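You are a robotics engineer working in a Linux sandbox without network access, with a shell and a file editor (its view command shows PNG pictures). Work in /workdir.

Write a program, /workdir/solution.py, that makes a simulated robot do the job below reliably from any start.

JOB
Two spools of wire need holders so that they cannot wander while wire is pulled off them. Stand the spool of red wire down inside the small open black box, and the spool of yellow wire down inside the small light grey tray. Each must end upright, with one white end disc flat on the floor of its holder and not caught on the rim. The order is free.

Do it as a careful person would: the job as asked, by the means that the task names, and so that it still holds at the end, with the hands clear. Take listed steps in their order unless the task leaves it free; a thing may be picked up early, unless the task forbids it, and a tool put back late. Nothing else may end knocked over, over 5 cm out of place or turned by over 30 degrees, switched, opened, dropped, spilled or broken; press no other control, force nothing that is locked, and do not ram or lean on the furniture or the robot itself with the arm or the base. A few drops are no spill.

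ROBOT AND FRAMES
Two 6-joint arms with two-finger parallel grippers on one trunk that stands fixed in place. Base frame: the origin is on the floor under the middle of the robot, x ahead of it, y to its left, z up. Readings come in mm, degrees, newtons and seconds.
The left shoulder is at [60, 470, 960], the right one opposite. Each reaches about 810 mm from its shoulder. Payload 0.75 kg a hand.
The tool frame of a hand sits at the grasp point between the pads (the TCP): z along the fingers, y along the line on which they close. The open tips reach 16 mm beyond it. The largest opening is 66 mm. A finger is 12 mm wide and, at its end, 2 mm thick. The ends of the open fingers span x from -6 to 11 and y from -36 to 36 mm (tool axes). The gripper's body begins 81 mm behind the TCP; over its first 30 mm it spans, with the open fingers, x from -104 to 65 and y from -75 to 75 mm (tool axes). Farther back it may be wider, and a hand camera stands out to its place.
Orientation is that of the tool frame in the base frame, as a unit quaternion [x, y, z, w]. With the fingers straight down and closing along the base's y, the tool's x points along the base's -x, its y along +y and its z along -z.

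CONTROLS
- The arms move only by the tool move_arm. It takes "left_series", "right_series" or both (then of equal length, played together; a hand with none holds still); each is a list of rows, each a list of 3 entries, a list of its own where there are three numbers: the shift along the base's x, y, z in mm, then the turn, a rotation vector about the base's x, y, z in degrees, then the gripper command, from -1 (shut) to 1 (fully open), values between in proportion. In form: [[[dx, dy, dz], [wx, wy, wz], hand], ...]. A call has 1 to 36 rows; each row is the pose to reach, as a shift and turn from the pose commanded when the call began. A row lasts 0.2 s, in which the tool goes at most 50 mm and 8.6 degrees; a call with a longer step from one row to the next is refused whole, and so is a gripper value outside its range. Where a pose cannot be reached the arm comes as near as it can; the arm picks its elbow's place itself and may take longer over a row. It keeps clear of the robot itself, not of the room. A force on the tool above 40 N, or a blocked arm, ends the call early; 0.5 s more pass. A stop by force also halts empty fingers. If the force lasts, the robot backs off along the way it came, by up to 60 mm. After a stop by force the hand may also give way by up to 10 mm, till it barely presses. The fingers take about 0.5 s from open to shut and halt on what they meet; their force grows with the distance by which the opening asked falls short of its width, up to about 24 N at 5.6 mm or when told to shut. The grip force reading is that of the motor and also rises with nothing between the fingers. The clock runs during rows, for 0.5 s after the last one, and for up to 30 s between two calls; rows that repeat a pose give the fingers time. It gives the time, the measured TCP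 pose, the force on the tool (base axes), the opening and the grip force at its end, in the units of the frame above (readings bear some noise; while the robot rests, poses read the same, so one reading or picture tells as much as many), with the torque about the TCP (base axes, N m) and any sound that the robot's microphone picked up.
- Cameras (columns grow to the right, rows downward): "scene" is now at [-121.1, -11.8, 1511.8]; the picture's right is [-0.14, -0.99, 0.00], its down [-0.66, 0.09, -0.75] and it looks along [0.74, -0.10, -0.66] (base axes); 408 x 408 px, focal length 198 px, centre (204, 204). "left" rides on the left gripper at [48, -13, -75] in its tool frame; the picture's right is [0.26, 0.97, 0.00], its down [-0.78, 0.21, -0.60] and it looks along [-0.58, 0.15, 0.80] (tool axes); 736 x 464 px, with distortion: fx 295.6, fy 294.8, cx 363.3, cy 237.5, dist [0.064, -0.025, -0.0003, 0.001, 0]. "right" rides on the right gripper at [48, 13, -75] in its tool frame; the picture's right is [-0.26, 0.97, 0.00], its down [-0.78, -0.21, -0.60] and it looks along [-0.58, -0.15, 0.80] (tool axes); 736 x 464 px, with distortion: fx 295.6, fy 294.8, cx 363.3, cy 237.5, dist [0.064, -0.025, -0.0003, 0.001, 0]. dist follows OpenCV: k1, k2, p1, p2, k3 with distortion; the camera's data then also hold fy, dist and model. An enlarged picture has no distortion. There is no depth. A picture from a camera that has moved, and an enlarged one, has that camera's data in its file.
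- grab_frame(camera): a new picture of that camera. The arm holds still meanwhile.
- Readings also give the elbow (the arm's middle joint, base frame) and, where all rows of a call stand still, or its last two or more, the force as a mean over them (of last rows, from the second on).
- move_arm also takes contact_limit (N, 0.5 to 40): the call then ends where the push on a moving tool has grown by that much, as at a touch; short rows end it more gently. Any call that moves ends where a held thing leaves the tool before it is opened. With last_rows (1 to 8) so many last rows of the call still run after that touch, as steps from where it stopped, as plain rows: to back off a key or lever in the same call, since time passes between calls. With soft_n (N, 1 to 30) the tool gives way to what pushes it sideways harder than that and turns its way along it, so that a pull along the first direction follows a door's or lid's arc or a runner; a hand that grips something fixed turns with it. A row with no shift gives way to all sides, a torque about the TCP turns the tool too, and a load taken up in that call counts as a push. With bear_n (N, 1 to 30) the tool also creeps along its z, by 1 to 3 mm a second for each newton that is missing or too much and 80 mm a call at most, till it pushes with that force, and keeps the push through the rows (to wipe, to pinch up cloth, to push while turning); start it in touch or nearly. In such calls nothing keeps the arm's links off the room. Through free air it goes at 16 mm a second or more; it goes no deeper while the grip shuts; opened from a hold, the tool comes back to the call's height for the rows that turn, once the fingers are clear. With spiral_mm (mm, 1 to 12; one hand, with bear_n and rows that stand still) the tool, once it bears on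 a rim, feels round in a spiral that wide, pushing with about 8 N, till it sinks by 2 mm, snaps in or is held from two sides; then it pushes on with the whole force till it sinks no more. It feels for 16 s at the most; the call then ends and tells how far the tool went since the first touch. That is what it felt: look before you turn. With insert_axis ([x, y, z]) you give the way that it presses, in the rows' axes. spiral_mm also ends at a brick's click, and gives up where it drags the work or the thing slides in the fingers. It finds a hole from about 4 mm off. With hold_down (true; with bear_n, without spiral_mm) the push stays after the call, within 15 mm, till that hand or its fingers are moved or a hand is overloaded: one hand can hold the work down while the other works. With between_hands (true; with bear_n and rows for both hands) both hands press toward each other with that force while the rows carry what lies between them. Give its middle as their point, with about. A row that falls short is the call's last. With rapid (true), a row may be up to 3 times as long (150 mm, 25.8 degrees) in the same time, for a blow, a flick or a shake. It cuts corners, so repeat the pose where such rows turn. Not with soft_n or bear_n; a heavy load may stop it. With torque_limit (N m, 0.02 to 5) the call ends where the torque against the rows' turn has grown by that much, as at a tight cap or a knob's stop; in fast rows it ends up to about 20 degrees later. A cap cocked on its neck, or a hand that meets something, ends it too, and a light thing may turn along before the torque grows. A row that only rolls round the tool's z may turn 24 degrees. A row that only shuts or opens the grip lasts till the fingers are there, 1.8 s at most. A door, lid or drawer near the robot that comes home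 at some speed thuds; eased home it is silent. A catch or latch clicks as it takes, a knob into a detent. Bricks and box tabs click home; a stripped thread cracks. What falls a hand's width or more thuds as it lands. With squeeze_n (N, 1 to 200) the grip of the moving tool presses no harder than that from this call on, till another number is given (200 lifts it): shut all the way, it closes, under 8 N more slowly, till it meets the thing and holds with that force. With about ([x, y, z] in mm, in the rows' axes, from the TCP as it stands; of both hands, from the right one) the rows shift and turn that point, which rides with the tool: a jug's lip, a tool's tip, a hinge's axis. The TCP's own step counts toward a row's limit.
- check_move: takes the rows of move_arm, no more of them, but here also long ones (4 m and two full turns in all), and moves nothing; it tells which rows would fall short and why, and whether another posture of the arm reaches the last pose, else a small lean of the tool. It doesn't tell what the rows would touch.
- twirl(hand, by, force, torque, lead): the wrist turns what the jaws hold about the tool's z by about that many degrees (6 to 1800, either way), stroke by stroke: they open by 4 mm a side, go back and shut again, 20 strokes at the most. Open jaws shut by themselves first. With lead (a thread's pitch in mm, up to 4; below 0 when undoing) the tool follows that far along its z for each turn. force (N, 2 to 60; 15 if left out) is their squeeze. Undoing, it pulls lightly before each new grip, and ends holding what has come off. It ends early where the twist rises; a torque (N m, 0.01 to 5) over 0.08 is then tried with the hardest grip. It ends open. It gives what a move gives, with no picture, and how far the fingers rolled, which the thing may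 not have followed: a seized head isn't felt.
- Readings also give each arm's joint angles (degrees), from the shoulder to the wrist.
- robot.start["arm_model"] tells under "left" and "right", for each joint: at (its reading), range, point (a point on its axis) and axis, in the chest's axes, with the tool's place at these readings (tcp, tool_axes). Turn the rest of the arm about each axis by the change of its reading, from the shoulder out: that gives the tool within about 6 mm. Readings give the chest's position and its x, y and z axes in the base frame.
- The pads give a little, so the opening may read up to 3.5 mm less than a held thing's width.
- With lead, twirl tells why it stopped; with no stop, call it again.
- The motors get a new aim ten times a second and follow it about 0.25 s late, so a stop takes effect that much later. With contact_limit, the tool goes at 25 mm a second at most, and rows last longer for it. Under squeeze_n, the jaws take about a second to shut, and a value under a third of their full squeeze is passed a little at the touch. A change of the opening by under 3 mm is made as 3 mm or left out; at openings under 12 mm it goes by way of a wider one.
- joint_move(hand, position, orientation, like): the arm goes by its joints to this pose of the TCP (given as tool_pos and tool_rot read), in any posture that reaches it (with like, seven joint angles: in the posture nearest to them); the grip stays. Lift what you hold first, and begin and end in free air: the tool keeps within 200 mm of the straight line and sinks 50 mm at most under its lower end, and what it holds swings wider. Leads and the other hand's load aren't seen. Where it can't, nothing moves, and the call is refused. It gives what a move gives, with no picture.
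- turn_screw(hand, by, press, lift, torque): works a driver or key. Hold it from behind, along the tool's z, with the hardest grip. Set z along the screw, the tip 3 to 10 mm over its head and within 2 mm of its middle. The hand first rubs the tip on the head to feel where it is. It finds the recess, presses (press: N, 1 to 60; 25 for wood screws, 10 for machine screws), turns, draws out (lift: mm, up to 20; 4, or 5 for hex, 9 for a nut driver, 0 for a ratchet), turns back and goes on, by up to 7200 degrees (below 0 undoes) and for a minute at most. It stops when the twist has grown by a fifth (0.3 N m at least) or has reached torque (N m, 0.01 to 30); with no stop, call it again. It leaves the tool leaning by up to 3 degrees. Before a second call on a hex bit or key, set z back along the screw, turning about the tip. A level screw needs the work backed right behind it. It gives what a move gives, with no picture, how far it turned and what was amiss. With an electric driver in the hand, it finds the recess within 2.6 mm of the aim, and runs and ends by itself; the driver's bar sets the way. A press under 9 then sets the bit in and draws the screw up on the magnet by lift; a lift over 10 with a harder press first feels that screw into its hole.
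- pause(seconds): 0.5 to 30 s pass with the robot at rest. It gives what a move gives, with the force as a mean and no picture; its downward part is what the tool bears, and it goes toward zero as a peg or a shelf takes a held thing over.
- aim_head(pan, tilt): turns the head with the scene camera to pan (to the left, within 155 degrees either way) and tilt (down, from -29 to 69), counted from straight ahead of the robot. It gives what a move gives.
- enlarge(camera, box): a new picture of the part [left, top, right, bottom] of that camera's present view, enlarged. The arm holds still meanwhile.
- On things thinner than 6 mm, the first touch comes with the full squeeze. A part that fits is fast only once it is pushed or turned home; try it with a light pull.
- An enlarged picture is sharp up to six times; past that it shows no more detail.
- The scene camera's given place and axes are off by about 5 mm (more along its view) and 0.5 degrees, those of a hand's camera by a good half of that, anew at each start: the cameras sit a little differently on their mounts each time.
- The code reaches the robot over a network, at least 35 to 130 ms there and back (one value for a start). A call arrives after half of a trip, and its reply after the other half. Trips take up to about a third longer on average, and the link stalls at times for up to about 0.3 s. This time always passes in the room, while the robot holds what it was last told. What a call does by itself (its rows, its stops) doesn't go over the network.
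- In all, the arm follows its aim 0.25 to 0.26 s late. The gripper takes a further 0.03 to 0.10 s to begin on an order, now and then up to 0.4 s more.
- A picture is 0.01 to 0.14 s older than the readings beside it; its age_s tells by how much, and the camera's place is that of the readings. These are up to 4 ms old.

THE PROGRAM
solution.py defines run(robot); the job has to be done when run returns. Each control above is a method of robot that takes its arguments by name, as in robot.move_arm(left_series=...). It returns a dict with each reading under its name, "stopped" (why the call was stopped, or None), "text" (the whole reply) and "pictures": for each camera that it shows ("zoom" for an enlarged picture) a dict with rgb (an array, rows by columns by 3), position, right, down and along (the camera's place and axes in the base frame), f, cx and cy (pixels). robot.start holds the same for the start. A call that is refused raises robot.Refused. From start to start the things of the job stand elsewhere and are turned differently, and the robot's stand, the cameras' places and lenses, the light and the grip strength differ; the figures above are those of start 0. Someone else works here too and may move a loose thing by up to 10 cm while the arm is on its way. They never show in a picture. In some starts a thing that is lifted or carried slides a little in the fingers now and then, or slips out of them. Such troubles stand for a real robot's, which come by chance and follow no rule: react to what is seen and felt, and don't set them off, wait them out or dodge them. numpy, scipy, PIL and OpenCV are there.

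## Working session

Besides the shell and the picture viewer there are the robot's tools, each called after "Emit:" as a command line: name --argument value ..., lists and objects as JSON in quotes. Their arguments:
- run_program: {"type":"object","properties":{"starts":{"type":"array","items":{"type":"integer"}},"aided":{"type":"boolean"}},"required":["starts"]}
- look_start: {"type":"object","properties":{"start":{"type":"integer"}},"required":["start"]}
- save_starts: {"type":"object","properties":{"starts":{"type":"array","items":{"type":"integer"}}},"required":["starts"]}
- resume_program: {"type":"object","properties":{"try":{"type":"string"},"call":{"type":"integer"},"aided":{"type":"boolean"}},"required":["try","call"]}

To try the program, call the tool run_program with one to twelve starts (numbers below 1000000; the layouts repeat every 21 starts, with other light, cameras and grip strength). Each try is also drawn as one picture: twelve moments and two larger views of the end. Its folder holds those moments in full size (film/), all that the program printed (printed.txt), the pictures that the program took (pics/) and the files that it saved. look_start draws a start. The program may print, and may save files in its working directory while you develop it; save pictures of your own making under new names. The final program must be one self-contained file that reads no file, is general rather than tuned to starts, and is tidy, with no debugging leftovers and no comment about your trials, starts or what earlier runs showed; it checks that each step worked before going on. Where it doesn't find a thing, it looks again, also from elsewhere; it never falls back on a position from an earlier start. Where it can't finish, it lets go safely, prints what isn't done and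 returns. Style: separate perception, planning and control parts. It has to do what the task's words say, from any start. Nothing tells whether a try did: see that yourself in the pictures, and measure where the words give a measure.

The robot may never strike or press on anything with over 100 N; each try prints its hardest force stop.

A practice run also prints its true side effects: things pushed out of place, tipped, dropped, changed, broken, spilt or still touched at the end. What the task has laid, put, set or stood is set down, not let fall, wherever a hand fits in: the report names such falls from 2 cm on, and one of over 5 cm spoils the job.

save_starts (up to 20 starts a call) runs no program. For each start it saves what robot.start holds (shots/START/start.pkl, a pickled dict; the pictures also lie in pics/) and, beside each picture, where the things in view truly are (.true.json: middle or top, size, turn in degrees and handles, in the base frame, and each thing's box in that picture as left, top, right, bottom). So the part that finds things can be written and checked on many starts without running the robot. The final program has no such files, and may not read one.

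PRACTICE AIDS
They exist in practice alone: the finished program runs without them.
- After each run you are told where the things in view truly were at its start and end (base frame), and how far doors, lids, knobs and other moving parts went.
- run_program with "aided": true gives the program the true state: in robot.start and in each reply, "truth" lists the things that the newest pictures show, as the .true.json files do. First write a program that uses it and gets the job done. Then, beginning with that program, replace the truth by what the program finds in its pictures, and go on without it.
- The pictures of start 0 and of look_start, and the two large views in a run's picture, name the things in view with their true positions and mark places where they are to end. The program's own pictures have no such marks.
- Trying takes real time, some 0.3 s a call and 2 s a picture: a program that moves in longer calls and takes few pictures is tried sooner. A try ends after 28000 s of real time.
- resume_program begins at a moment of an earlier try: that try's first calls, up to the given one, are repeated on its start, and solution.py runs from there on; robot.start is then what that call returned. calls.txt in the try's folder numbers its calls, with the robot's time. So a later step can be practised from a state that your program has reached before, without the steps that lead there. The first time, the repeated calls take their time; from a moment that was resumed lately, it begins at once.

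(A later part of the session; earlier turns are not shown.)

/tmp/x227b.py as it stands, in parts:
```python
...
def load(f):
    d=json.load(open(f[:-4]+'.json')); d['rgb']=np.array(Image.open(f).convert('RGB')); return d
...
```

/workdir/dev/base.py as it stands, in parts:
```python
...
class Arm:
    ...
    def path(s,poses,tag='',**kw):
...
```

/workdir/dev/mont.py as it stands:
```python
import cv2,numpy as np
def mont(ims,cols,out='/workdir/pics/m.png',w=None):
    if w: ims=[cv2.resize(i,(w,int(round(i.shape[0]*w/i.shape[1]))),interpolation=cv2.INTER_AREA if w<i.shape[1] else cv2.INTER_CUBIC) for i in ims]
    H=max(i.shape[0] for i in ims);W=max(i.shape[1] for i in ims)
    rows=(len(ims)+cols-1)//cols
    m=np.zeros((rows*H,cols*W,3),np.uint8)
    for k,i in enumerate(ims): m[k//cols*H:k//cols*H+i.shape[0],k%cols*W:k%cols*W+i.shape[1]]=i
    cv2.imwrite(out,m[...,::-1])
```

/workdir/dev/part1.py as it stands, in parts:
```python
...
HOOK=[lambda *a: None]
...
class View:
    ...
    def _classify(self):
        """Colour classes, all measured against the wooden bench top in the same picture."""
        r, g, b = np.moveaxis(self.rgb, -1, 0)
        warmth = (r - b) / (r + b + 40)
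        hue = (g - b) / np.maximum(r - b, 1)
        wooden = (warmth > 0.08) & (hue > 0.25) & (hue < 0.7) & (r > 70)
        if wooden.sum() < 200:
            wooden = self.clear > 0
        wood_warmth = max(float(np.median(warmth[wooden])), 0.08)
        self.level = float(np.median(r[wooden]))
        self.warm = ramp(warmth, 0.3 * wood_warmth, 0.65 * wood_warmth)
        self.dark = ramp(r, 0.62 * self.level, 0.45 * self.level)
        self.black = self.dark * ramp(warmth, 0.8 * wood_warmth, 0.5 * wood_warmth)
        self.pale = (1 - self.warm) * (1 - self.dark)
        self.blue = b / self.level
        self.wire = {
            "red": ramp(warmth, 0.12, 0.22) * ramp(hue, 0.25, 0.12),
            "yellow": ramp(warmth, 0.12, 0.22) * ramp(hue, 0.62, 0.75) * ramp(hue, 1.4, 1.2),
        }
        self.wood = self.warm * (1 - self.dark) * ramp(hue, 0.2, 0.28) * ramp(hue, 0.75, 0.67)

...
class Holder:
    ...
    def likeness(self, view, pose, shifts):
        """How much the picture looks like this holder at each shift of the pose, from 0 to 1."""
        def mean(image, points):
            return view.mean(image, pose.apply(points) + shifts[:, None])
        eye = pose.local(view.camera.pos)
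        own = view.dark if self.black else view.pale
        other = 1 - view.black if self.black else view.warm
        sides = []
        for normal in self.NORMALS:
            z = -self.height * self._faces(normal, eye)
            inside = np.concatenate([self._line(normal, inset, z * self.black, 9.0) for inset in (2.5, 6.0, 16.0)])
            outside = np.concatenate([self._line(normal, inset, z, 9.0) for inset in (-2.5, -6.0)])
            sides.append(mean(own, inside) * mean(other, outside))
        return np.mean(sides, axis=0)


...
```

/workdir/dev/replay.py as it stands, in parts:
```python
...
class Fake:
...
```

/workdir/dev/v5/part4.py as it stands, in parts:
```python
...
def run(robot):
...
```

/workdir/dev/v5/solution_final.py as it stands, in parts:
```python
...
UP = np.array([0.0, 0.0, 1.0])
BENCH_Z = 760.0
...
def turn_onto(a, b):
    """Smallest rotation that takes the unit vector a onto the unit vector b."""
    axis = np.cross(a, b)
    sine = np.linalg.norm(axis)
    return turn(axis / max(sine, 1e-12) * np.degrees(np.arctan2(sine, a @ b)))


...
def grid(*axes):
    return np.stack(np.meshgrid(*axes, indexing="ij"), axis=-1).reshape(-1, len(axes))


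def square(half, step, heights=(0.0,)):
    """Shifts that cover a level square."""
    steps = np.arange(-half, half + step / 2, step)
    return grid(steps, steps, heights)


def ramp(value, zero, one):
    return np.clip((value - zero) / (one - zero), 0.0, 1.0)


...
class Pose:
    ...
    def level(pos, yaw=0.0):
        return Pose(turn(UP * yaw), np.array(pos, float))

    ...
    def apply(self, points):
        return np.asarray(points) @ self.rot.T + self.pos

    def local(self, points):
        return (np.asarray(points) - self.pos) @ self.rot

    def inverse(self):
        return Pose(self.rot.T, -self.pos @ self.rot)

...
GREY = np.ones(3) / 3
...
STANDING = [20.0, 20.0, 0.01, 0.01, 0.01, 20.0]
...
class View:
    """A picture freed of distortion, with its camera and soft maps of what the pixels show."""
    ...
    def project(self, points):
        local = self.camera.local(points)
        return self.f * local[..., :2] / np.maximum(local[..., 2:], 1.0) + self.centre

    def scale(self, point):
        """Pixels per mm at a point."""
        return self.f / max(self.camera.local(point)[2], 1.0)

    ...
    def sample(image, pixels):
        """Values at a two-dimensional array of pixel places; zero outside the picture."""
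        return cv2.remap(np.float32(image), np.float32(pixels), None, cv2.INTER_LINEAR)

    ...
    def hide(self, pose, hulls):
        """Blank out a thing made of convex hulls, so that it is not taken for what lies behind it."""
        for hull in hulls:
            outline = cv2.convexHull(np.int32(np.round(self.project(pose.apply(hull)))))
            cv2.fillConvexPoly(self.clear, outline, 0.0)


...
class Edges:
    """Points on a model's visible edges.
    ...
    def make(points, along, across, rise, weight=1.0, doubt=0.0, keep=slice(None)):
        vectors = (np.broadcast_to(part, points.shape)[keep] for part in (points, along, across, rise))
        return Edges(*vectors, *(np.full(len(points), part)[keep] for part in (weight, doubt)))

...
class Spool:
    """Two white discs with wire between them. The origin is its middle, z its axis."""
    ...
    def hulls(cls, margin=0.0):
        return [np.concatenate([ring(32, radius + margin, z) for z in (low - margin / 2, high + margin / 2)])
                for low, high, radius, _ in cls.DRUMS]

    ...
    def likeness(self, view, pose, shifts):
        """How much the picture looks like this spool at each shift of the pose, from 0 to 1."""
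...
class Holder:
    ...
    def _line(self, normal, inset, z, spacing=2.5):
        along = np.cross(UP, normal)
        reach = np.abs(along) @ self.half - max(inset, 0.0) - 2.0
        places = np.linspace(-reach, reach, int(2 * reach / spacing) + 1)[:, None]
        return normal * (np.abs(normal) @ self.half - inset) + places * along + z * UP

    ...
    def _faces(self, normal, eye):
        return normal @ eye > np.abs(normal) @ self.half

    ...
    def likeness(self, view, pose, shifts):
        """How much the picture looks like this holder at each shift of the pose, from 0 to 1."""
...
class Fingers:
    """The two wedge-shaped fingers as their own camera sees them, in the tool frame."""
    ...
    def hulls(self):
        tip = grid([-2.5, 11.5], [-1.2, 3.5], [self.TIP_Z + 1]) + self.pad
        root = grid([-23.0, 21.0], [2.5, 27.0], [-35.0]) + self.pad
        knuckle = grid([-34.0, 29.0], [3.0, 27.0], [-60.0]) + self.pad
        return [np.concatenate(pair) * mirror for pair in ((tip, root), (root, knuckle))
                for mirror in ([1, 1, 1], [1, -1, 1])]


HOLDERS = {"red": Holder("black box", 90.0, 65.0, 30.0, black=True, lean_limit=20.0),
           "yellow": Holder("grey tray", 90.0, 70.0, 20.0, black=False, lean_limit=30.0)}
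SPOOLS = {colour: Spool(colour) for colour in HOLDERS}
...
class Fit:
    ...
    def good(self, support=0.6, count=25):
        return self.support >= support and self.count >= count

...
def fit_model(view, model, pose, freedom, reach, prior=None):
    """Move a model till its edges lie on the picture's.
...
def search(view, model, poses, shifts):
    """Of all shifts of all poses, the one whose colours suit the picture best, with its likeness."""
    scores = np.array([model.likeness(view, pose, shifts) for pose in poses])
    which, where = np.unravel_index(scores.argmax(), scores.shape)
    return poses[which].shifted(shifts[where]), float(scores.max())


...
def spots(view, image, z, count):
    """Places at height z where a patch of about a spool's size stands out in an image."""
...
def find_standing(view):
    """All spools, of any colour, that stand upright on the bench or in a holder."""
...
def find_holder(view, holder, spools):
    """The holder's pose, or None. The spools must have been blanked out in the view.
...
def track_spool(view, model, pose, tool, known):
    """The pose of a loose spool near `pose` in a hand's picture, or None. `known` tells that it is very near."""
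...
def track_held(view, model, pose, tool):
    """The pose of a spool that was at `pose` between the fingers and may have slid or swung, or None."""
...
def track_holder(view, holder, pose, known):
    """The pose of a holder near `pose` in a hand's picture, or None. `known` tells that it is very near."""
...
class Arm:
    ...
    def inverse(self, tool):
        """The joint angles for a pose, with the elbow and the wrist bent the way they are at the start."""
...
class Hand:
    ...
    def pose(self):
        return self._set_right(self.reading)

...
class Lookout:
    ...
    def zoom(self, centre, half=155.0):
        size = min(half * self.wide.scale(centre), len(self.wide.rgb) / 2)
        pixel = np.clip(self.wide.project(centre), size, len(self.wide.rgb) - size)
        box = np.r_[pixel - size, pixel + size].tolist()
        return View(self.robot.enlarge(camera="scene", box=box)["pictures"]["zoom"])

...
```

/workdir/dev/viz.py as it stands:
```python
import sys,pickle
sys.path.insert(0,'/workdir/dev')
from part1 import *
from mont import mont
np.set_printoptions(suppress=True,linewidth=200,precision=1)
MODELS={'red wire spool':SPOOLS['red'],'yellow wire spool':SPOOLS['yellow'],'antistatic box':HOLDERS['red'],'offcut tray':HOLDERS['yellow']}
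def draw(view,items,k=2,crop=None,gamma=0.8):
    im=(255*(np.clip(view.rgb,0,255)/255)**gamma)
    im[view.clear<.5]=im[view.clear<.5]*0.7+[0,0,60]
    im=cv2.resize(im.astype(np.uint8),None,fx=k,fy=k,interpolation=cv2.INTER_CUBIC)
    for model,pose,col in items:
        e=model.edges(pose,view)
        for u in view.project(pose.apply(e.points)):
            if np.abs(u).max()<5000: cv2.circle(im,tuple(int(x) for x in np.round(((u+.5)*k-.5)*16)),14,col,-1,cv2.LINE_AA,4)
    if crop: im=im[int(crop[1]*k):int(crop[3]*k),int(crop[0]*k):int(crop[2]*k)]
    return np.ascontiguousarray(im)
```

View /tmp/x230.png

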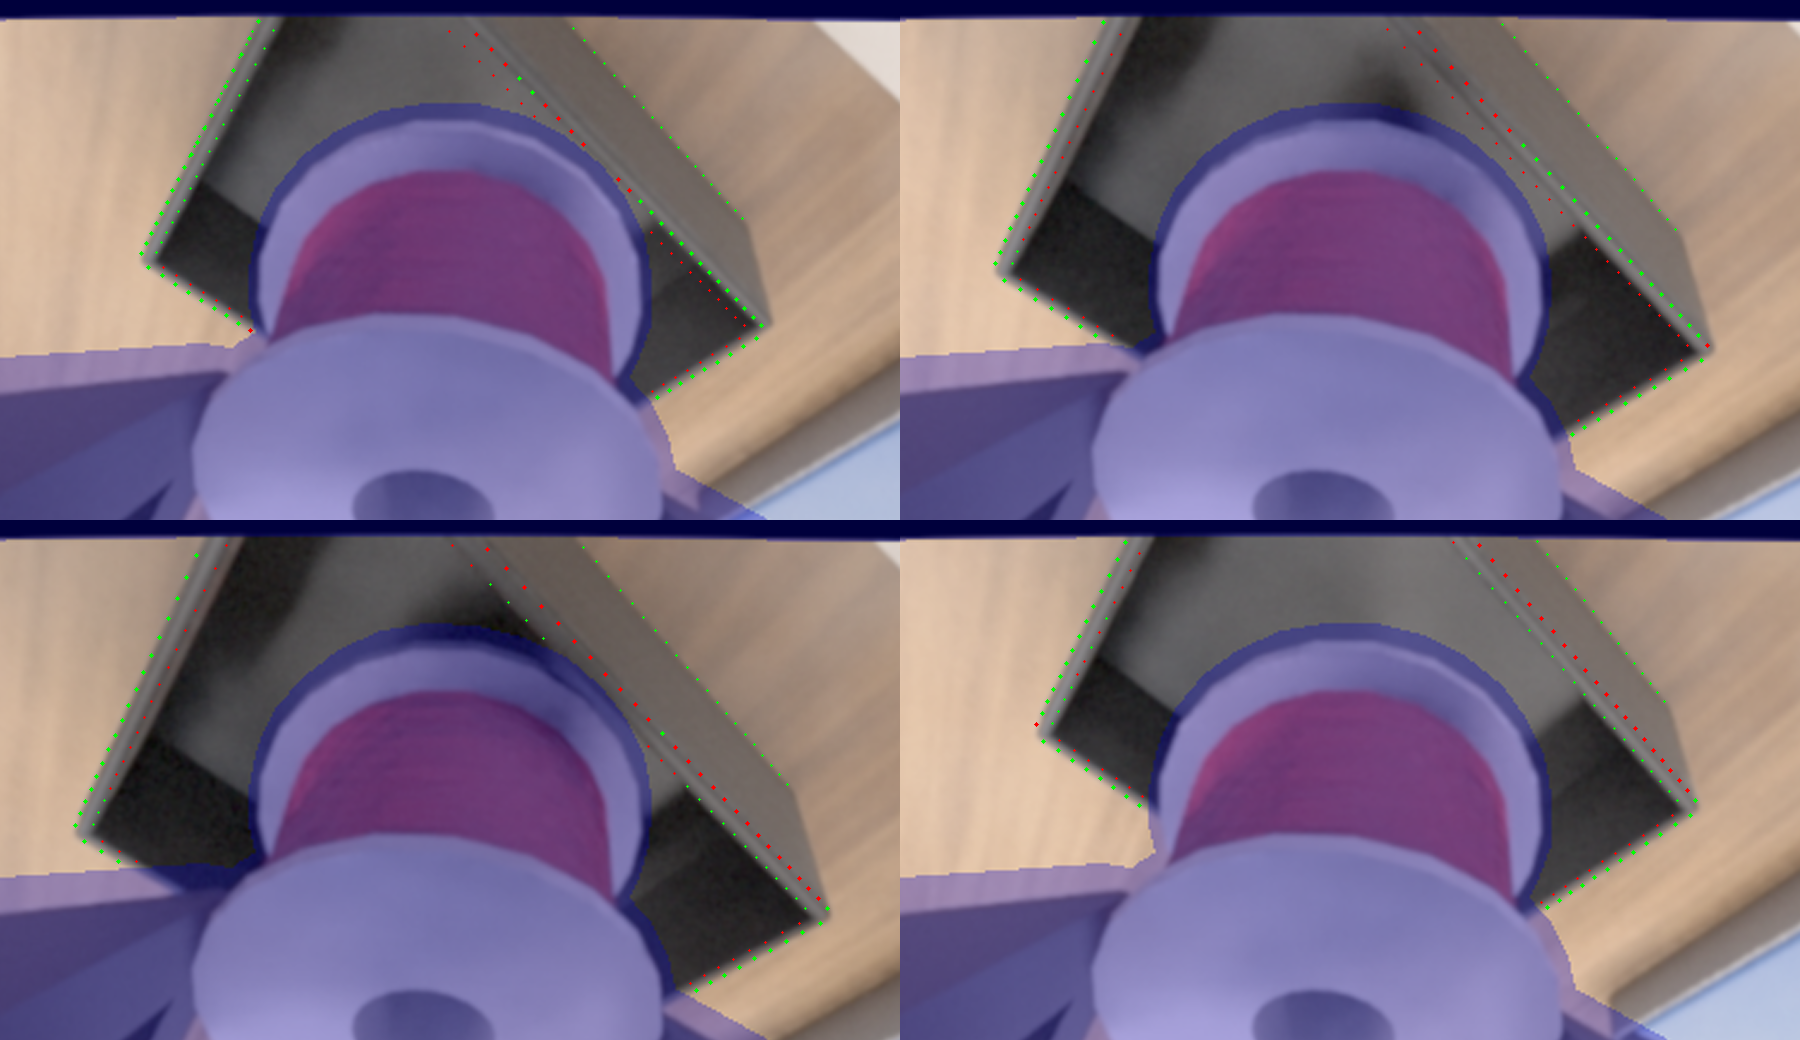

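```bash
cd /workdir/dev; ls ../runs/*/recs.pkl | cut -d/ -f3 | tr '\n' ' '; head -12 part1.py part2.py part3.py part4.py base.py | cut -c1-150; cat > t32.py <<'E'
"""replay recorded runs; keep the inputs of track_holder"""
import sys,glob,pickle,os,io,contextlib,copy
sys.path.insert(0,'/workdir/dev')
import numpy as np, replay, part4
from multiprocessing import Pool
os.makedirs('/tmp/th',exist_ok=True)
def one(run):
    r=replay.Fake(run);out=[];orig=part4.track_holder
    def th(view,holder,pose,known):
        res=orig(view,holder,pose,known)
        if holder.black:
            truth=None
            for n,kw,o in r.recs[:r.n][::-1]:
                t=[t for t in o.get('truth',[]) if t['name']=='antistatic box' and 'centre' in t]
                if t: truth=t[0];break
            out.append(dict(run=run,n=r.n,pic=r.recs[r.n-1][2]['pictures'],camera=view.camera,clear=np.uint8(view.clear>0.5),pose=pose,known=known,res=res,truth=truth))
        return res
    part4.track_holder=th
    try:
        with contextlib.redirect_stdout(io.StringIO()): part4.run(r)
        end='ok'
    except Exception as e: end=repr(e)[:60]
    part4.track_holder=orig
    pickle.dump(out,open(f'/tmp/th/{run}.pkl','wb'))
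    return run,r.n,len(r.recs),len(out),end
if __name__=='__main__':
    runs=[r.split('/')[-2] for r in sorted(glob.glob('/workdir/runs/*/recs.pkl'))];runs=[r for r in runs if int(r[:3])>=int(sys.argv[1])]
    with Pool(2) as P:
        for x in P.imap(one,runs): print(*x,flush=True)
E
(OMP_NUM_THREADS=1 timeout 3000 python3 t32.py 17 > /tmp/t32.log 2>&1 &) ; sleep 240; cat /tmp/t32.log
```

```text
007_start3 008_start0 008_start1 008_start10 008_start2 008_start4 008_start5 008_start6 008_start7 008_start8 008_start9 009_start1 009_start25 009_start30 010_start21 010_start23 010_start26 010_start28 010_start29 010_start31 011_start22 011_start24 011_start27 011_start46 011_start47 011_start51 012_start27 012_start43 012_start44 012_start47 012_start49 012_start50 013_start27 014_start43 014_start44 014_start47 014_start49 014_start50 015_start42 015_start45 015_start48 015_start52 015_start64 015_start68 015_start70 015_start71 016_start90 017_start85 017_start87 017_start88 017_start92 017_start93 018_start22 018_start87 018_start88 019_start86 019_start91 020_start63 021_start65 021_start66 021_start67 021_start69 021_start72 021_start73 021_start84 021_start89 021_start94 025_start128 025_start140 025_start143 025_start146 028_start230 ==> part1.py <==
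from part0 import *
def note(*a): HOOK[0](*a)
HOOK=[lambda *a: None]
#---

# =============================================================================
# Perception
# =============================================================================

RED = np.array([1.0, 0.0, 0.0])
BLUE = np.array([0.0, 0.0, 1.0])
GREY = np.ones(3) / 3

==> part2.py <==
from part1 import *
#---

# =============================================================================
# Planning
# =============================================================================

FINGERS_DOWN = np.diag([-1.0, 1.0, -1.0])
GRIP_POINT = np.array([3.0, 0.0, 2.0])
EASY_REACH = 580.0
FULL_REACH = 601.0


==> part3.py <==
from part2 import *
#---

# =============================================================================
# Control
# =============================================================================

OPEN, SHUT = 1.0, -1.0
EMPTY_GAP = 20.0


class Setback(Exception):

==> part4.py <==
from part3 import *
#---

# =============================================================================
# The job
# =============================================================================

ROUNDS = 24
FOOT = np.array([0.0, 0.0, -Spool.HALF])
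STANDOFFS = (80.0, 28.0, 9.0, 0.0)



==> base.py <==
import numpy as np, pickle, os, time
from scipy.spatial.transform import Rotation as Rot
from kin import *
np.set_printoptions(suppress=True,linewidth=200)
DOWN=np.diag([-1.,1,-1])
def down(yaw,lean=0): return Rot.from_euler('z',yaw,degrees=True).as_matrix()@Rot.from_euler('y',-lean,degrees=True).as_matrix()@DOWN
LOG=[]
class Arm:
    def __init__(s,robot,side):
        s.r=robot;s.side=side;s.last=robot.start;s.K=Kin(robot.start,side)
        s.p=np.array(robot.start[side+'_tool_pos']);s.R=Rot.from_quat(robot.start[side+'_tool_rot']).as_matrix();s.g=1
    def qm(s): return np.array(s.last[s.side+'_joint angles'])[J]
017_start85 18 126 0 AssertionError((18, 'grab_frame', 'move_arm'))
017_start87 21 32 1 AssertionError((21, 'move_arm', 'grab_frame'))
017_start88 8 207 0 AssertionError((8, 'grab_frame', 'move_arm'))
017_start92 21 101 1 AssertionError((21, 'move_arm', 'grab_frame'))
017_start93 18 89 0 AssertionError((18, 'grab_frame', 'move_arm'))
018_start22 26 120 0 AssertionError((26, 'grab_frame', 'move_arm'))
018_start87 18 69 0 AssertionError((18, 'grab_frame', 'move_arm'))
018_start88 8 82 0 AssertionError((8, 'grab_frame', 'move_arm'))
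019_start86 8 110 0 AssertionError((8, 'grab_frame', 'move_arm'))
019_start91 8 88 0 AssertionError((8, 'grab_frame', 'move_arm'))
020_start63 70 70 4 ok
021_start65 63 63 6 ok
021_start66 71 71 5 ok
021_start67 77 77 4 ok
021_start69 141 141 4 ok
021_start72 114 114 4 ok
021_start73 59 59 4 ok
021_start84 79 79 4 ok
021_start89 59 59 4 ok
021_start94 70 70 4 ok
025_start128 11 68 0 AssertionError((11, 'move_arm', 'enlarge'))
025_start140 11 82 0 AssertionError((11, 'move_arm', 'enlarge'))
025_start143 8 87 0 AssertionError((8, 'grab_frame', 'move_arm'))
025_start146 32 219 0 AssertionError((32, 'grab_frame', 'move_arm'))
```

```bash
cd /workdir/dev; sleep 20; cat > t33.py <<'E'
"""offline: views of the black box under a held spool, from the saved pictures of any run"""
from viz import *
import json,cv2,glob,os
from multiprocessing import Pool
os.makedirs('/tmp/tb',exist_ok=True)
start=pickle.load(open('/workdir/runs/028_start230/start.pkl','rb'))
M0={s:Pose(Rotation.from_quat(start[s+'_tool_rot']).as_matrix(),np.array(start[s+'_tool_pos'],float)).inverse()@View(start['pictures'][s]).camera for s in('left','right')}
def pic(f):
    p=json.load(open(f[:-4]+'.json'));p['rgb']=cv2.imread(f)[...,::-1].copy();return p
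def one(run):
    out=[];box=None;mount=dict(M0);cal={'left':0,'right':0};st={};lastzoom=None;pose=None
    for f in sorted(glob.glob(run+'/pics/*.png'))[3:]:
        s=f.split('_')[-1][:-4]
        if s=='zoom':
            v=View(pic(f))
            if v.scale(np.array([450,0,760.]))<0.6: lastzoom=v;pose=None
            continue
        if s=='scene': continue
        v=View(pic(f));t=v.camera@M0[s].inverse()
        v.camera=t@mount[s]
        fit=fit_model(v,Fingers(66),t,[3,3,3,.1,.1,.1],5 if cal[s]<.7 else 2)
        if fit.good(0.7):
            if fit.support>cal[s]: mount[s]=fit.pose.inverse()@v.camera;cal[s]=fit.support;v.camera=t@mount[s]
            st.pop(s,None)
            if t.pos[2]<812:
                v.hide(t,Fingers(66).hulls());p=t.apply([3,0,2.]);sp=track_spool(v,SPOOLS['red'],Pose.level([*p[:2],779]),t,False)
                if sp is not None and sp.tilt<10:
                    skew=turn_onto(sp.axis,UP);st[s]=(skew,(779-(t.pos+skew@(sp.pos-t.pos))[2])*UP,t.inverse()@sp)
            continue
        if s not in st: continue
        skew,off,held=st[s];t=Pose(skew@t.rot,t.pos+off);v.camera=t@mount[s];v.hide(t,Fingers(55).hulls())
        sp=track_held(v,SPOOLS['red'],t@held,t)
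        if sp is None: continue
        st[s]=(skew,off,t.inverse()@sp);v.hide(sp,Spool.hulls(1.5))
        if lastzoom is not None:
            sd=find_standing(lastzoom)
            for p in sd: lastzoom.hide(p,Spool.hulls(1.5))
            box=find_holder(lastzoom,HOLDERS['red'],sd);lastzoom=None
        if box is None or np.linalg.norm((sp.pos-box.pos)[:2])>25: continue
        out.append(dict(f=f,camera=v.camera,clear=np.packbits(v.clear>.5),box=box,spool=sp))
    pickle.dump(out,open('/tmp/tb/'+run.split('/')[-1]+'.pkl','wb'));return run.split('/')[-1],len(out)
if __name__=='__main__':
    runs=[r for r in sorted(glob.glob('/workdir/runs/*')) if int(r.split('/')[-1][:3])>=9]
    with Pool(2) as P:
        for x in P.imap(one,runs): print(*x,end='; ',flush=True)
E
OMP_NUM_THREADS=1 timeout 550 python3 t33.py
```

```text
009_start1 3; 009_start25 3; 009_start30 3; 010_start21 0; 010_start23 3; 010_start26 3; 010_start28 3; 010_start29 5; 010_start31 5; 011_start22 1; 011_start24 4; 011_start27 1; 011_start46 0; 011_start47 1; 011_start51 0; 012_start27 0; 012_start43 0; 012_start44 0; 012_start47 0; 012_start49 0; 012_start50 0; 013_start27 4; 014_start43 5; 014_start44 3; 014_start47 4; 014_start49 0; 014_start50 4; 015_start42 4; 015_start45 0; 015_start48 5; 015_start52 5; 015_start64 3; 015_start68 0; 015_start70 4; 015_start71 4; 016_start90 4; 017_start85 3; 017_start87 1; 017_start88 0; 017_start92 4; 017_start93 4; 018_start22 4; 018_start87 1; 018_start88 0; 019_start86 5; 019_start91 0; 020_start63 3; 021_start65 5; 021_start66 4; 021_start67 3; 021_start69 3; 021_start72 3; 021_start73 3; 021_start84 0; 021_start89 3; 021_start94 3; 022_start106 3; 022_start112 0; 023_start11 3; 023_start12 4; 023_start13 3; 023_start14 0; 023_start15 5; 024_start16 3; 024_start17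 3; 024_start18 5; 024_start19 0; 024_start20 0; 025_start128 4; 025_start140 4; 025_start143 5; 025_start146 5; 026_start210 3; 026_start211 7; 026_start212 3; 026_start213 4; 026_start214 5; 026_start215 3; 026_start216 3; 026_start217 3; 026_start218 4; 026_start219 3; 026_start220 3; 027_start221 0; 027_start222 3; 027_start223 4; 027_start224 3; 027_start225 0; 027_start226 4; 027_start227 5; 027_start228 4; 027_start229 0; 027_start230 4; 028_start230 0; 
```

```bash
cd /workdir/dev; cat > t34.py <<'E'
"""offline: variants of the black box's edge weights"""
from viz import *
import json,cv2,glob,part1
from multiprocessing import Pool
def pic(f):
    p=json.load(open(f[:-4]+'.json'));p['rgb']=cv2.imread(f)[...,::-1].copy();return p
class H2(Holder):
    def _rim_edges(self, normal, eye):
        along, outer = np.cross(UP, normal), self._line(normal, 0.0, 0.0)
        yield Edges.make(self._line(normal, self.WALL, 0.0), along, normal, GREY, 0.5)
        if not self._faces(normal, eye):
            yield Edges.make(outer, along, normal, self.toward_bench)
        else:
            yield Edges.make(outer, along, normal, self.toward_bench, 0.5, doubt=0.5)
            yield Edges.make(outer - self.height * UP, along, normal, self.toward_bench)
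V={'old':HOLDERS['red'],'swap':H2("black box", 90.0, 65.0, 30.0, black=True, lean_limit=20.0)}
def one(pk):
    D=pickle.load(open(pk,'rb'));out=[];prev={}
    for d in D:
        v=View(pic(d['f']));v.camera=d['camera'];v.clear=np.float32(np.unpackbits(d['clear'])[:v.clear.size].reshape(v.clear.shape));r={'f':d['f'],'spool':d['spool']}
        for k,h in V.items():
            log=[];HOOK[0]=lambda *a:log.append(a)
            key=(k,tuple(d['box'].pos))
            p=track_holder(v,h,prev.get(key,d['box']),key in prev)
            f=[a for a in log if len(a)==5][-1][3]
            r[k]=(f,None if key not in prev else np.abs(prev[key].local(f.pose.pos)[:2]))
            if p: prev[key]=p
        out.append(r)
    return out
if __name__=='__main__':
    with Pool(2) as P: R=sum(P.map(one,sorted(glob.glob('/tmp/tb/*.pkl')),1),[])
    pickle.dump(R,open('/tmp/t34.pkl','wb'));print(len(R))
    for k in V:
        s=np.array([r[k][0].support for r in R]);n=np.array([r[k][0].count for r in R]);j=np.array([r[k][1] for r in R if r[k][1] is not None])
        print(k,'support pct',np.percentile(s,[0,1,5,25,50]).round(2).tolist(),'count',np.percentile(n,[0,1,5,50]),'jump across',np.percentile(j[:,1],[50,90,99,100]).round(2).tolist(),'along',np.percentile(j[:,0],[50,90,99,100]).round(2).tolist())
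    for r in R:
        a,b=r['old'][0],r['swap'][0];d=a.pose.local(b.pose.pos)
        if min(a.support,b.support)<0.7 or abs(d[1])>0.7 or min(a.count,b.count)<30: print(r['f'][14:],'old %.2f %d new %.2f %d'%(a.support,a.count,b.support,b.count),d,'spool in old',a.pose.local(r['spool'].pos),'new',b.pose.local(r['spool'].pos))
E
OMP_NUM_THREADS=1 timeout 570 python3 t34.py
```

```text
251
old support pct [0.56, 0.8, 0.89, 0.95, 0.98] count [32.  38.5 47.  59. ] jump across [0.25, 0.92, 2.3, 2.74] along [0.17, 0.52, 1.32, 1.72]
swap support pct [0.63, 0.66, 0.85, 0.98, 1.0] count [26.  36.5 42.  61. ] jump across [0.2, 0.61, 1.93, 2.64] along [0.18, 0.53, 1.33, 1.72]
010_start23/pics/066_left.png old 0.98 51 new 1.00 65 [0.  0.7 0.3] spool in old [-1.7  9.9 41.3] new [-2.1  8.1 41.1]
010_start23/pics/068_left.png old 0.98 65 new 1.00 66 [0.  0.8 0.3] spool in old [-0.2  1.1 25.9] new [-0.5 -0.4 25.6]
010_start23/pics/070_left.png old 1.00 63 new 1.00 64 [0.1 0.9 0.3] spool in old [-0.1 -0.8 12.1] new [-0.3 -2.  11.8]
013_start27/pics/098_left.png old 1.00 63 new 0.98 64 [-0.   2.   0.3] spool in old [ 8.4 -4.7 39.4] new [ 8.3 -7.7 38.9]
014_start43/pics/069_left.png old 0.96 47 new 0.96 52 [0. 2. 1.] spool in old [-7.2  7.  37.2] new [-6.8  2.8 36.6]
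015_start48/pics/169_left.png old 1.00 55 new 1.00 64 [-0.   1.8  0.9] spool in old [-0.8  6.1 24.8] new [-1.2  2.9 24.1]
018_start22/pics/125_left.png old 0.98 62 new 1.00 61 [-0.  -1.9  0.1] spool in old [-3.3 -2.6 41.4] new [-3.3 -1.  41.3]
018_start22/pics/127_left.png old 0.98 59 new 0.67 40 [-0.  0.  0.] spool in old [-2.1  0.2 24.6] new [-2.1  0.2 24.6]
018_start22/pics/129_left.png old 0.93 55 new 0.66 39 [-0.  0.  0.] spool in old [ 0.2 -0.8 11.9] new [ 0.2 -0.8 11.8]
019_start86/pics/119_left.png old 0.98 55 new 0.97 60 [0.  0.8 0.5] spool in old [-0.   1.5 12.2] new [-0.1  0.3 11.7]
020_start63/pics/070_left.png old 0.94 49 new 0.64 32 [0. 0. 0.] spool in old [ 3.6  4.4 36.5] new [ 3.5  4.4 36.5]
020_start63/pics/073_left.png old 0.94 51 new 0.87 45 [-0.  -2.1 -0.1] spool in old [ 0.3 -0.3 20. ] new [ 0.4  1.7 20.2]
021_start65/pics/029_left.png old 0.98 65 new 1.00 67 [0.1 0.8 0.4] spool in old [-0.6  0.  25.6] new [-1.  -1.5 25.2]
021_start73/pics/024_left.png old 0.98 40 new 0.96 47 [0.  0.9 0.5] spool in old [ 0.9  9.4 30.9] new [ 0.8  7.7 30.6]
021_start73/pics/026_left.png old 1.00 66 new 1.00 66 [0.1 0.9 0.3] spool in old [-0.7  0.9 26.2] new [-1.  -0.6 25.9]
021_start73/pics/029_left.png old 0.97 67 new 0.94 64 [0.1 0.9 0.3] spool in old [ 1.3 -0.5 12. ] new [ 1.  -1.8 11.7]
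021_start94/pics/070_left.png old 0.98 56 new 1.00 57 [0.1 0.8 0.4] spool in old [12.9 -1.5 37.5] new [12.7 -3.4 37.2]
022_start106/pics/031_left.png old 0.97 60 new 0.98 60 [-0.  -2.   0.1] spool in old [ 1.2  0.2 12. ] new [ 1.2  2.1 12. ]
023_start11/pics/064_left.png old 0.98 45 new 0.63 26 [-0. -0. -0.] spool in old [-7.9  2.9 37.6] new [-7.9  2.9 37.7]
023_start11/pics/069_left.png old 0.89 49 new 0.92 46 [-0.1 -1.1  2.7] spool in old [-0.6 -0.6 12.7] new [-0.5  0.  10. ]
023_start15/pics/031_left.png old 1.00 66 new 1.00 67 [0.1 0.8 0.3] spool in old [ 1.6  0.8 21.6] new [ 1.2 -0.6 21.3]
023_start15/pics/033_left.png old 1.00 66 new 1.00 66 [-0.1 -0.9 -0.5] spool in old [-1.8 -2.4 11. ] new [-1.5 -1.1 11.5]
024_start18/pics/032_left.png old 1.00 62 new 1.00 63 [-0.  2.  0.] spool in old [ 0.2  0.8 22.1] new [ 0.3 -1.3 22.1]
025_start140/pics/082_left.png old 1.00 58 new 0.97 58 [0.  1.9 0.9] spool in old [ 9.4 -1.1 37.5] new [ 9.1 -5.3 36.4]
025_start140/pics/089_left.png old 0.98 59 new 1.00 62 [0.1 0.8 0.3] spool in old [-0.5 -0.5 13. ] new [-0.8 -1.7 12.6]
025_start143/pics/058_left.png old 0.97 64 new 1.00 67 [0.1 0.8 0.3] spool in old [-0.7  2.2 24.4] new [-1.   0.8 24.1]
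025_start143/pics/063_left.png old 0.91 60 new 1.00 66 [0.  1.7 0.6] spool in old [-2.   0.3 15.2] new [-2.2 -2.3 14.4]
025_start146/pics/054_left.png old 0.98 55 new 1.00 45 [ 0.1 -0.7 -0.1] spool in old [-0.7  1.9 35.9] new [-1.   3.3 35.9]
026_start210/pics/027_left.png old 0.96 54 new 0.70 37 [ 0. -0. -0.] spool in old [ 2.7  0.2 24.3] new [ 2.7  0.2 24.3]
026_start212/pics/146_left.png old 0.99 72 new 0.96 71 [-0.2  1.9  0.9] spool in old [-9.4 -0.7 41.6] new [-9.2 -5.1 40.5]
026_start212/pics/148_left.png old 1.00 63 new 1.00 64 [-0.   1.9  0.1] spool in old [ 0.1  0.8 22.6] new [ 0.1 -1.3 22.5]
026_start216/pics/063_left.png old 0.94 47 new 1.00 36 [-0.  2.  0.] spool in old [ 1.4 -2.  35.4] new [ 1.5 -4.  35.4]
026_start216/pics/066_left.png old 1.00 55 new 0.98 41 [-0.   0.8  0.3] spool in old [ 1.5 -0.4 23.1] new [ 1.4 -1.8 22.8]
026_start217/pics/077_left.png old 0.97 58 new 1.00 64 [-0.1  1.   0.4] spool in old [-0.5  1.1 10. ] new [-0.3 -0.2  9.6]
026_start218/pics/082_left.png old 1.00 63 new 0.98 63 [0.  1.9 0. ] spool in old [ 6.7 -0.8 37.7] new [ 6.6 -2.8 37.7]
027_start227/pics/024_left.png old 1.00 77 new 1.00 77 [0.  0.7 0.3] spool in old [-9.9 -3.3 40.3] new [-10.2  -5.2  39.9]
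027_start227/pics/029_left.png old 0.97 64 new 1.00 66 [0.1 0.8 0.3] spool in old [-0.4  1.2 21.4] new [-0.8 -0.1 21.1]
027_start230/pics/028_left.png old 0.84 52 new 1.00 56 [-0.  -1.6  0.3] spool in old [ 5.1 -8.9 35.7] new [ 4.6 -5.2 35.9]
027_start230/pics/033_left.png old 0.56 32 new 1.00 51 [-0.  0.  0.] spool in old [ 0.4  1.1 10.4] new [ 0.4  1.  10.4]
027_start230/pics/037_left.png old 0.96 54 new 0.98 49 [-0.1 -0.8  0.3] spool in old [ 0.9 -0.3 36.8] new [ 1.2  1.3 36.4]
```

```bash
cd /workdir/dev; cat > t35.py <<'E'
"""offline: the tray's score in all overviews, for two colour maps"""
from viz import *
import json,cv2,glob,sys
from multiprocessing import Pool
def pic(f):
    p=json.load(open(f[:-4]+'.json'));p['rgb']=cv2.imread(f)[...,::-1].copy();return p
H=HOLDERS['yellow']
def cands(v,st,seeds):
    out=[]
    for x,y,_ in seeds+[s.pos for s in st]:
        poses=[Pose.level([x,y,BENCH_Z+H.height],yaw) for yaw in range(0,180,12)]
        fit=fit_model(v,H,search(v,H,poses,square(40,4))[0],STANDING,5);l=H.likeness(v,fit.pose,np.zeros((1,3)))[0]
        if fit.good(0.55): out.append((fit.merit_per_point*l*l,fit.pose.pos,fit.pose.yaw))
    return out
def one(run):
    out=[]
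    fs=[f for f in sorted(glob.glob(run+'/pics/*zoom.png')) if json.load(open(f[:-4]+'.json'))['f']<520]
    fs=[f for f in fs if View(pic(f)).scale(np.array([450,0,760.]))<0.6]
    for f in sorted(set(fs[:1]+fs[-1:])):
        v=View(pic(f));st=find_standing(v)
        for p in st: v.hide(p,Spool.hulls(1.5))
        seeds=spots(v,v.pale,BENCH_Z+H.height/2,12);r={'f':f,'st':[p.pos for p in st],'old':cands(v,st,seeds)}
        v.pale=(1-v.warm)*ramp(v.rgb[...,0],0.2*v.level,0.35*v.level);r['new']=cands(v,st,seeds)
        out.append(r)
    return out
if __name__=='__main__':
    runs=[r for r in sorted(glob.glob('/workdir/runs/*')) if int(r.split('/')[-1][:3])>=14]
    with Pool(2) as P: R=P.map(one,runs,1)
    pickle.dump(R,open('/tmp/t35.pkl','wb'))
E
OMP_NUM_THREADS=1 timeout 570 python3 t35.py; cat > t36.py <<'E'
import pickle,numpy as np
R=pickle.load(open('/tmp/t35.pkl','rb'));rows=[]
for run in R:
    if not run: continue
    best=max(run[0]['old']+run[0]['new'],key=lambda c:c[0],default=None)
    if best is None: print('none',run[0]['f']);continue
    for r in run:
        full=any(np.linalg.norm((p-best[1])[:2])<30 for p in r['st']);x=[r['f'][14:],full]
        for k in('old','new'):
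            near=[np.linalg.norm((c[1]-best[1])[:2])<6 and abs((c[2]-best[2]+90)%180-90)<6 for c in r[k]]
            x+=[max([c[0] for c,n in zip(r[k],near) if n],default=0),max([c[0] for c,n in zip(r[k],near) if not n],default=0)]
        rows.append(x)
for full in(False,True):
    A=np.array([x[2:] for x in rows if x[1]==full]);print('with spool' if full else 'empty',len(A))
    for n,k in(('old',0),('new',2)): print('  ',n,'true',np.percentile(A[:,k],[0,5,50]).round(2),'rival',np.percentile(A[:,k+1],[50,95,100]).round(2))
for x in rows:
    if min(x[2],x[4])<0.33 or max(x[3],x[5])>0.17: print(x[0],x[1],np.round(x[2:],2))
E
python3 t36.py
```

```text
empty 84
   old true [0.35 0.52 0.64] rival [0.04 0.08 0.1 ]
   new true [0.44 0.57 0.69] rival [0.05 0.11 0.12]
with spool 60
   old true [0.   0.25 0.37] rival [0.03 0.07 0.08]
   new true [0.33 0.39 0.57] rival [0.09 0.14 0.17]
014_start44/pics/095_zoom.png True [0.28 0.07 0.56 0.12]
015_start42/pics/113_zoom.png True [0.27 0.08 0.49 0.08]
015_start68/pics/072_zoom.png True [0.3  0.06 0.39 0.09]
020_start63/pics/085_zoom.png True [0.28 0.06 0.57 0.06]
021_start65/pics/075_zoom.png True [0.32 0.02 0.46 0.12]
021_start84/pics/095_zoom.png True [0.3  0.06 0.55 0.09]
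021_start89/pics/070_zoom.png True [0.31 0.05 0.56 0.1 ]
023_start13/pics/070_zoom.png True [0.32 0.03 0.52 0.1 ]
023_start15/pics/075_zoom.png True [0.44 0.07 0.53 0.17]
024_start16/pics/071_zoom.png True [0.25 0.02 0.59 0.07]
024_start18/pics/077_zoom.png True [0.31 0.   0.53 0.06]
024_start19/pics/075_zoom.png True [0.3  0.06 0.42 0.1 ]
025_start128/pics/081_zoom.png True [0.33 0.03 0.48 0.12]
025_start143/pics/103_zoom.png True [0.3  0.03 0.6  0.15]
025_start146/pics/251_zoom.png True [0.   0.02 0.39 0.09]
026_start210/pics/071_zoom.png True [0.28 0.05 0.48 0.09]
027_start225/pics/070_zoom.png True [0.23 0.07 0.33 0.08]
027_start226/pics/072_zoom.png True [0.32 0.01 0.6  0.16]
027_start227/pics/075_zoom.png True [0.   0.   0.37 0.03]
```

```bash
cd /workdir/dev; python3 - <<'E'
s=open('part1.py').read()
s=s.replace("""        self.pale = (1 - self.warm) * (1 - self.dark)
""","""        self.pale = (1 - self.warm) * (1 - self.dark)
        self.grey = (1 - self.warm) * ramp(r, 0.2 * self.level, 0.35 * self.level)
""")
s=s.replace("own = view.dark if self.black else view.pale","own = view.dark if self.black else view.grey")
open('part1.py','w').write(s)
E
diff part1.py v5/part1.py
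cat > t37.py <<'E'
"""offline: the tray's score and its rivals' in the further views of surveys"""
from viz import *
import json,cv2,glob,sys
from multiprocessing import Pool
from t35 import cands,pic,H
start=pickle.load(open('/workdir/runs/028_start230/start.pkl','rb'))
M0={s:Pose(Rotation.from_quat(start[s+'_tool_rot']).as_matrix(),np.array(start[s+'_tool_pos'],float)).inverse()@View(start['pictures'][s]).camera for s in('left','right')}
def one(run):
    out=[];tray=None
    for f in sorted(glob.glob(run+'/pics/*.png'))[3:]:
        s=f.split('_')[-1][:-4]
        if s=='scene': continue
        j=json.load(open(f[:-4]+'.json'))
        if s=='zoom':
            v=View(pic(f));sc=v.scale(np.array([450,0,760.]))
            if sc<0.6:
                first=tray is None
                if first: tray=v
                continue
            if not 0.68<sc<0.95: continue
        else:
            if j['position'][2]<985: continue
            v=View(pic(f));t=v.camera@M0[s].inverse()
            if not(925<t.pos[2]<955): continue
            v.hide(t,Fingers(66).hulls())
        if isinstance(tray,View):
            st=find_standing(tray)
            for p in st: tray.hide(p,Spool.hulls(1.5))
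            tray=find_holder(tray,H,st)
        if tray is None: continue
        st=find_standing(v)
        for p in st: v.hide(p,Spool.hulls(1.5))
        seeds=spots(v,v.pale,BENCH_Z+H.height/2,12);x=[f[14:]]
        for k in('new','old'):
            c=cands(v,st,seeds);near=[np.linalg.norm((a[1]-tray.pos)[:2])<45 for a in c]
            w=max([a for a,n in zip(c,near) if not n],key=lambda a:a[0],default=(0,None))
            x+=[max([a[0] for a,n in zip(c,near) if n],default=0),w[0],w[1]];v.grey=v.pale
        out.append(x)
    return out
if __name__=='__main__':
    runs=[r for r in sorted(glob.glob('/workdir/runs/*')) if int(r.split('/')[-1][:3])>=9]
    with Pool(2) as P: R=sum(P.map(one,runs,1),[])
    pickle.dump(R,open('/tmp/t37.pkl','wb'));print(len(R))
    for x in sorted(R,key=lambda x:-x[2])[:14]: print('rival',x[0],'new %.2f old %.2f'%(x[2],x[5]),x[3])
    for x in sorted([x for x in R if x[1]>0.05 or x[4]>0.05],key=lambda x:x[1])[:24]: print('true',x[0],'new %.2f old %.2f'%(x[1],x[4]))
E
OMP_NUM_THREADS=1 timeout 575 python3 t37.py
```

```text
54d53
<         self.grey = (1 - self.warm) * ramp(r, 0.2 * self.level, 0.35 * self.level)
276c275
<         own = view.dark if self.black else view.grey
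---
>         own = view.dark if self.black else view.pale
115
rival 025_start146/pics/072_zoom.png new 0.33 old 0.23 [656.2 141.4 780. ]
rival 025_start146/pics/131_zoom.png new 0.31 old 0.22 [656.3 141.5 780. ]
rival 025_start146/pics/149_zoom.png new 0.30 old 0.21 [656.3 141.5 780. ]
rival 027_start227/pics/093_left.png new 0.20 old 0.17 [720.7 378.4 780. ]
rival 012_start44/pics/015_left.png new 0.16 old 0.16 [498.5 266.5 780. ]
rival 014_start44/pics/015_left.png new 0.16 old 0.16 [498.9 266.9 780. ]
rival 011_start47/pics/071_left.png new 0.16 old 0.16 [545.9 285.5 780. ]
rival 011_start27/pics/121_left.png new 0.15 old 0.15 [526.  307.6 780. ]
rival 014_start44/pics/010_zoom.png new 0.15 old 0.07 [ 711.8 -243.7  780. ]
rival 012_start44/pics/010_zoom.png new 0.15 old 0.07 [ 711.8 -243.7  780. ]
rival 011_start27/pics/106_zoom.png new 0.14 old 0.12 [ 705.  -237.8  780. ]
rival 011_start27/pics/059_zoom.png new 0.13 old 0.12 [ 704.9 -237.8  780. ]
rival 025_start128/pics/015_left.png new 0.13 old 0.13 [500.9 269.  780. ]
rival 014_start47/pics/060_zoom.png new 0.13 old 0.07 [652.9 165.  780. ]
true 011_start27/pics/125_right.png new 0.21 old 0.18
true 025_start128/pics/009_zoom.png new 0.25 old 0.25
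true 025_start128/pics/012_zoom.png new 0.28 old 0.27
true 011_start27/pics/127_right.png new 0.29 old 0.26
true 025_start140/pics/018_left.png new 0.30 old 0.29
true 014_start44/pics/009_zoom.png new 0.30 old 0.27
true 012_start44/pics/009_zoom.png new 0.31 old 0.28
true 027_start227/pics/082_zoom.png new 0.34 old 0.16
true 027_start227/pics/097_right.png new 0.36 old 0.21
true 025_start146/pics/165_zoom.png new 0.43 old 0.20
true 017_start85/pics/064_zoom.png new 0.43 old 0.41
true 017_start85/pics/057_zoom.png new 0.43 old 0.42
true 027_start227/pics/078_zoom.png new 0.43 old 0.15
true 025_start146/pics/155_zoom.png new 0.44 old 0.23
true 025_start146/pics/254_zoom.png new 0.44 old 0.22
true 027_start227/pics/084_zoom.png new 0.44 old 0.11
true 025_start146/pics/145_zoom.png new 0.44 old 0.21
true 025_start146/pics/197_zoom.png new 0.44 old 0.21
true 025_start146/pics/156_zoom.png new 0.45 old 0.16
true 011_start27/pics/106_zoom.png new 0.45 old 0.41
true 011_start27/pics/059_zoom.png new 0.45 old 0.42
true 025_start146/pics/127_zoom.png new 0.45 old 0.22
true 025_start146/pics/222_zoom.png new 0.46 old 0.22
true 025_start140/pics/009_zoom.png new 0.46 old 0.45
```

```bash
cd /workdir/dev; cat ../runs/025_start146/printed.txt | cut -c1-150; cat > t38.py <<'E'
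from viz import *
import json,cv2,glob
from t35 import pic,H
R=pickle.load(open('/tmp/t35.pkl','rb'));T=[];I=[];M=[];Wd=[]
for run in R:
    if not run: continue
    best=max(run[0]['new'],key=lambda c:c[0]);v=View(pic(run[0]['f']))
    r,g,b=np.moveaxis(v.rgb,-1,0);w=(r-b)/(r+b+40)
    def at(p): return v.sample(w,v.project(p)[None])[0]
    t=at(Pose.level(best[1],best[2]).apply(grid(np.arange(-40,41,5.),np.arange(-30,31,5.),[0.])))
    T.append(np.percentile(t,[2,50]));I.append(np.median(at(grid(np.arange(640,670,5.),np.arange(110,160,5.),[772.]))));M.append(np.median(at(grid(np.arange(600,700,5.),np.arange(-480,-400,5.),[762.]))))
np.set_printoptions(precision=2)
print('tray p2, median',np.percentile(T,[0,5,50,100],axis=0).T);print('ink',np.percentile(I,[0,50,95,100]));print('mat',np.percentile(M,[0,50,95,100]))
v=View(pic('/workdir/runs/025_start146/pics/072_zoom.png'))
cv2.imwrite('/tmp/riv.png',draw(v,[(H,Pose.level([656.2,141.4,780],90),(255,0,0))],k=2)[...,::-1])
E
python3 t38.py
```

```text
{'colour': 'red', 'off': [0, 24], 'only': False}
red spool: stopped in row 8 (left hand): the held thing left the tool; the commanded pose is now the measured one
red spool: HARNESS drop
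red spool: the spool is not to be seen where it was
red spool in the black box: done
yellow spool in the grey tray: done
tray p2, median [[-0.16 -0.11 -0.05  0.  ]
 [-0.14 -0.09 -0.04  0.01]]
ink [-0.34  0.19  0.24  0.26]
mat [-0.2  -0.11 -0.08 -0.06]
```

View /tmp/riv.png

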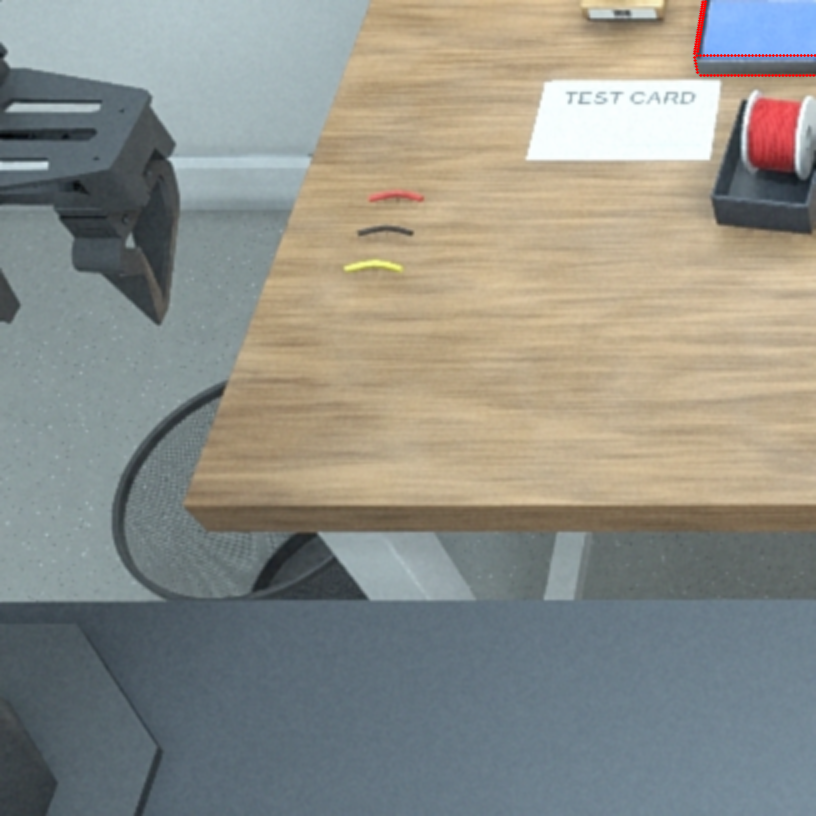

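```bash
cd /workdir/dev; cat > t38.py <<'E'
from viz import *
import json,cv2,glob
from t35 import pic,H
R=pickle.load(open('/tmp/t35.pkl','rb'));T=[];I=[];W=[]
for run in R:
    if not run: continue
    best=max(run[0]['new'],key=lambda c:c[0]);v=View(pic(run[0]['f']))
    r,g,b=np.moveaxis(v.rgb,-1,0);w=(r-b)/(r+b+40);hue=(g-b)/np.maximum(r-b,1)
    ww=np.median(w[(w>0.08)&(hue>0.25)&(hue<0.7)&(r>70)])
    def at(p): return v.sample(w,v.project(p)[None])[0]
    t=at(Pose.level(best[1],best[2]).apply(grid(np.arange(-40,41,5.),np.arange(-30,31,5.),[0.])))
    T.append(np.percentile(t,[2,50]));W.append(ww);I.append(np.percentile(at(grid(np.arange(600,740,4.),np.arange(90,190,4.),[772.])),8))
np.set_printoptions(precision=2);T,I,W=map(np.array,(T,I,W))
print('wood',np.percentile(W,[0,5,50,95,100]))
print('tray p2',np.percentile(T[:,0],[0,5,50,100]),'rel',np.percentile(T[:,0]-W,[0,5,50,100]))
print('ink',np.percentile(I,[0,50,95,100]),'rel',np.percentile(I-W,[0,50,95,100]))
E
python3 t38.py
```

```text
wood [0.14 0.17 0.22 0.25 0.26]
tray p2 [-0.16 -0.11 -0.05  0.  ] rel [-0.3  -0.29 -0.27 -0.26]
ink [-0.4  -0.29  0.03  0.05] rel [-0.56 -0.51 -0.18 -0.16]
```

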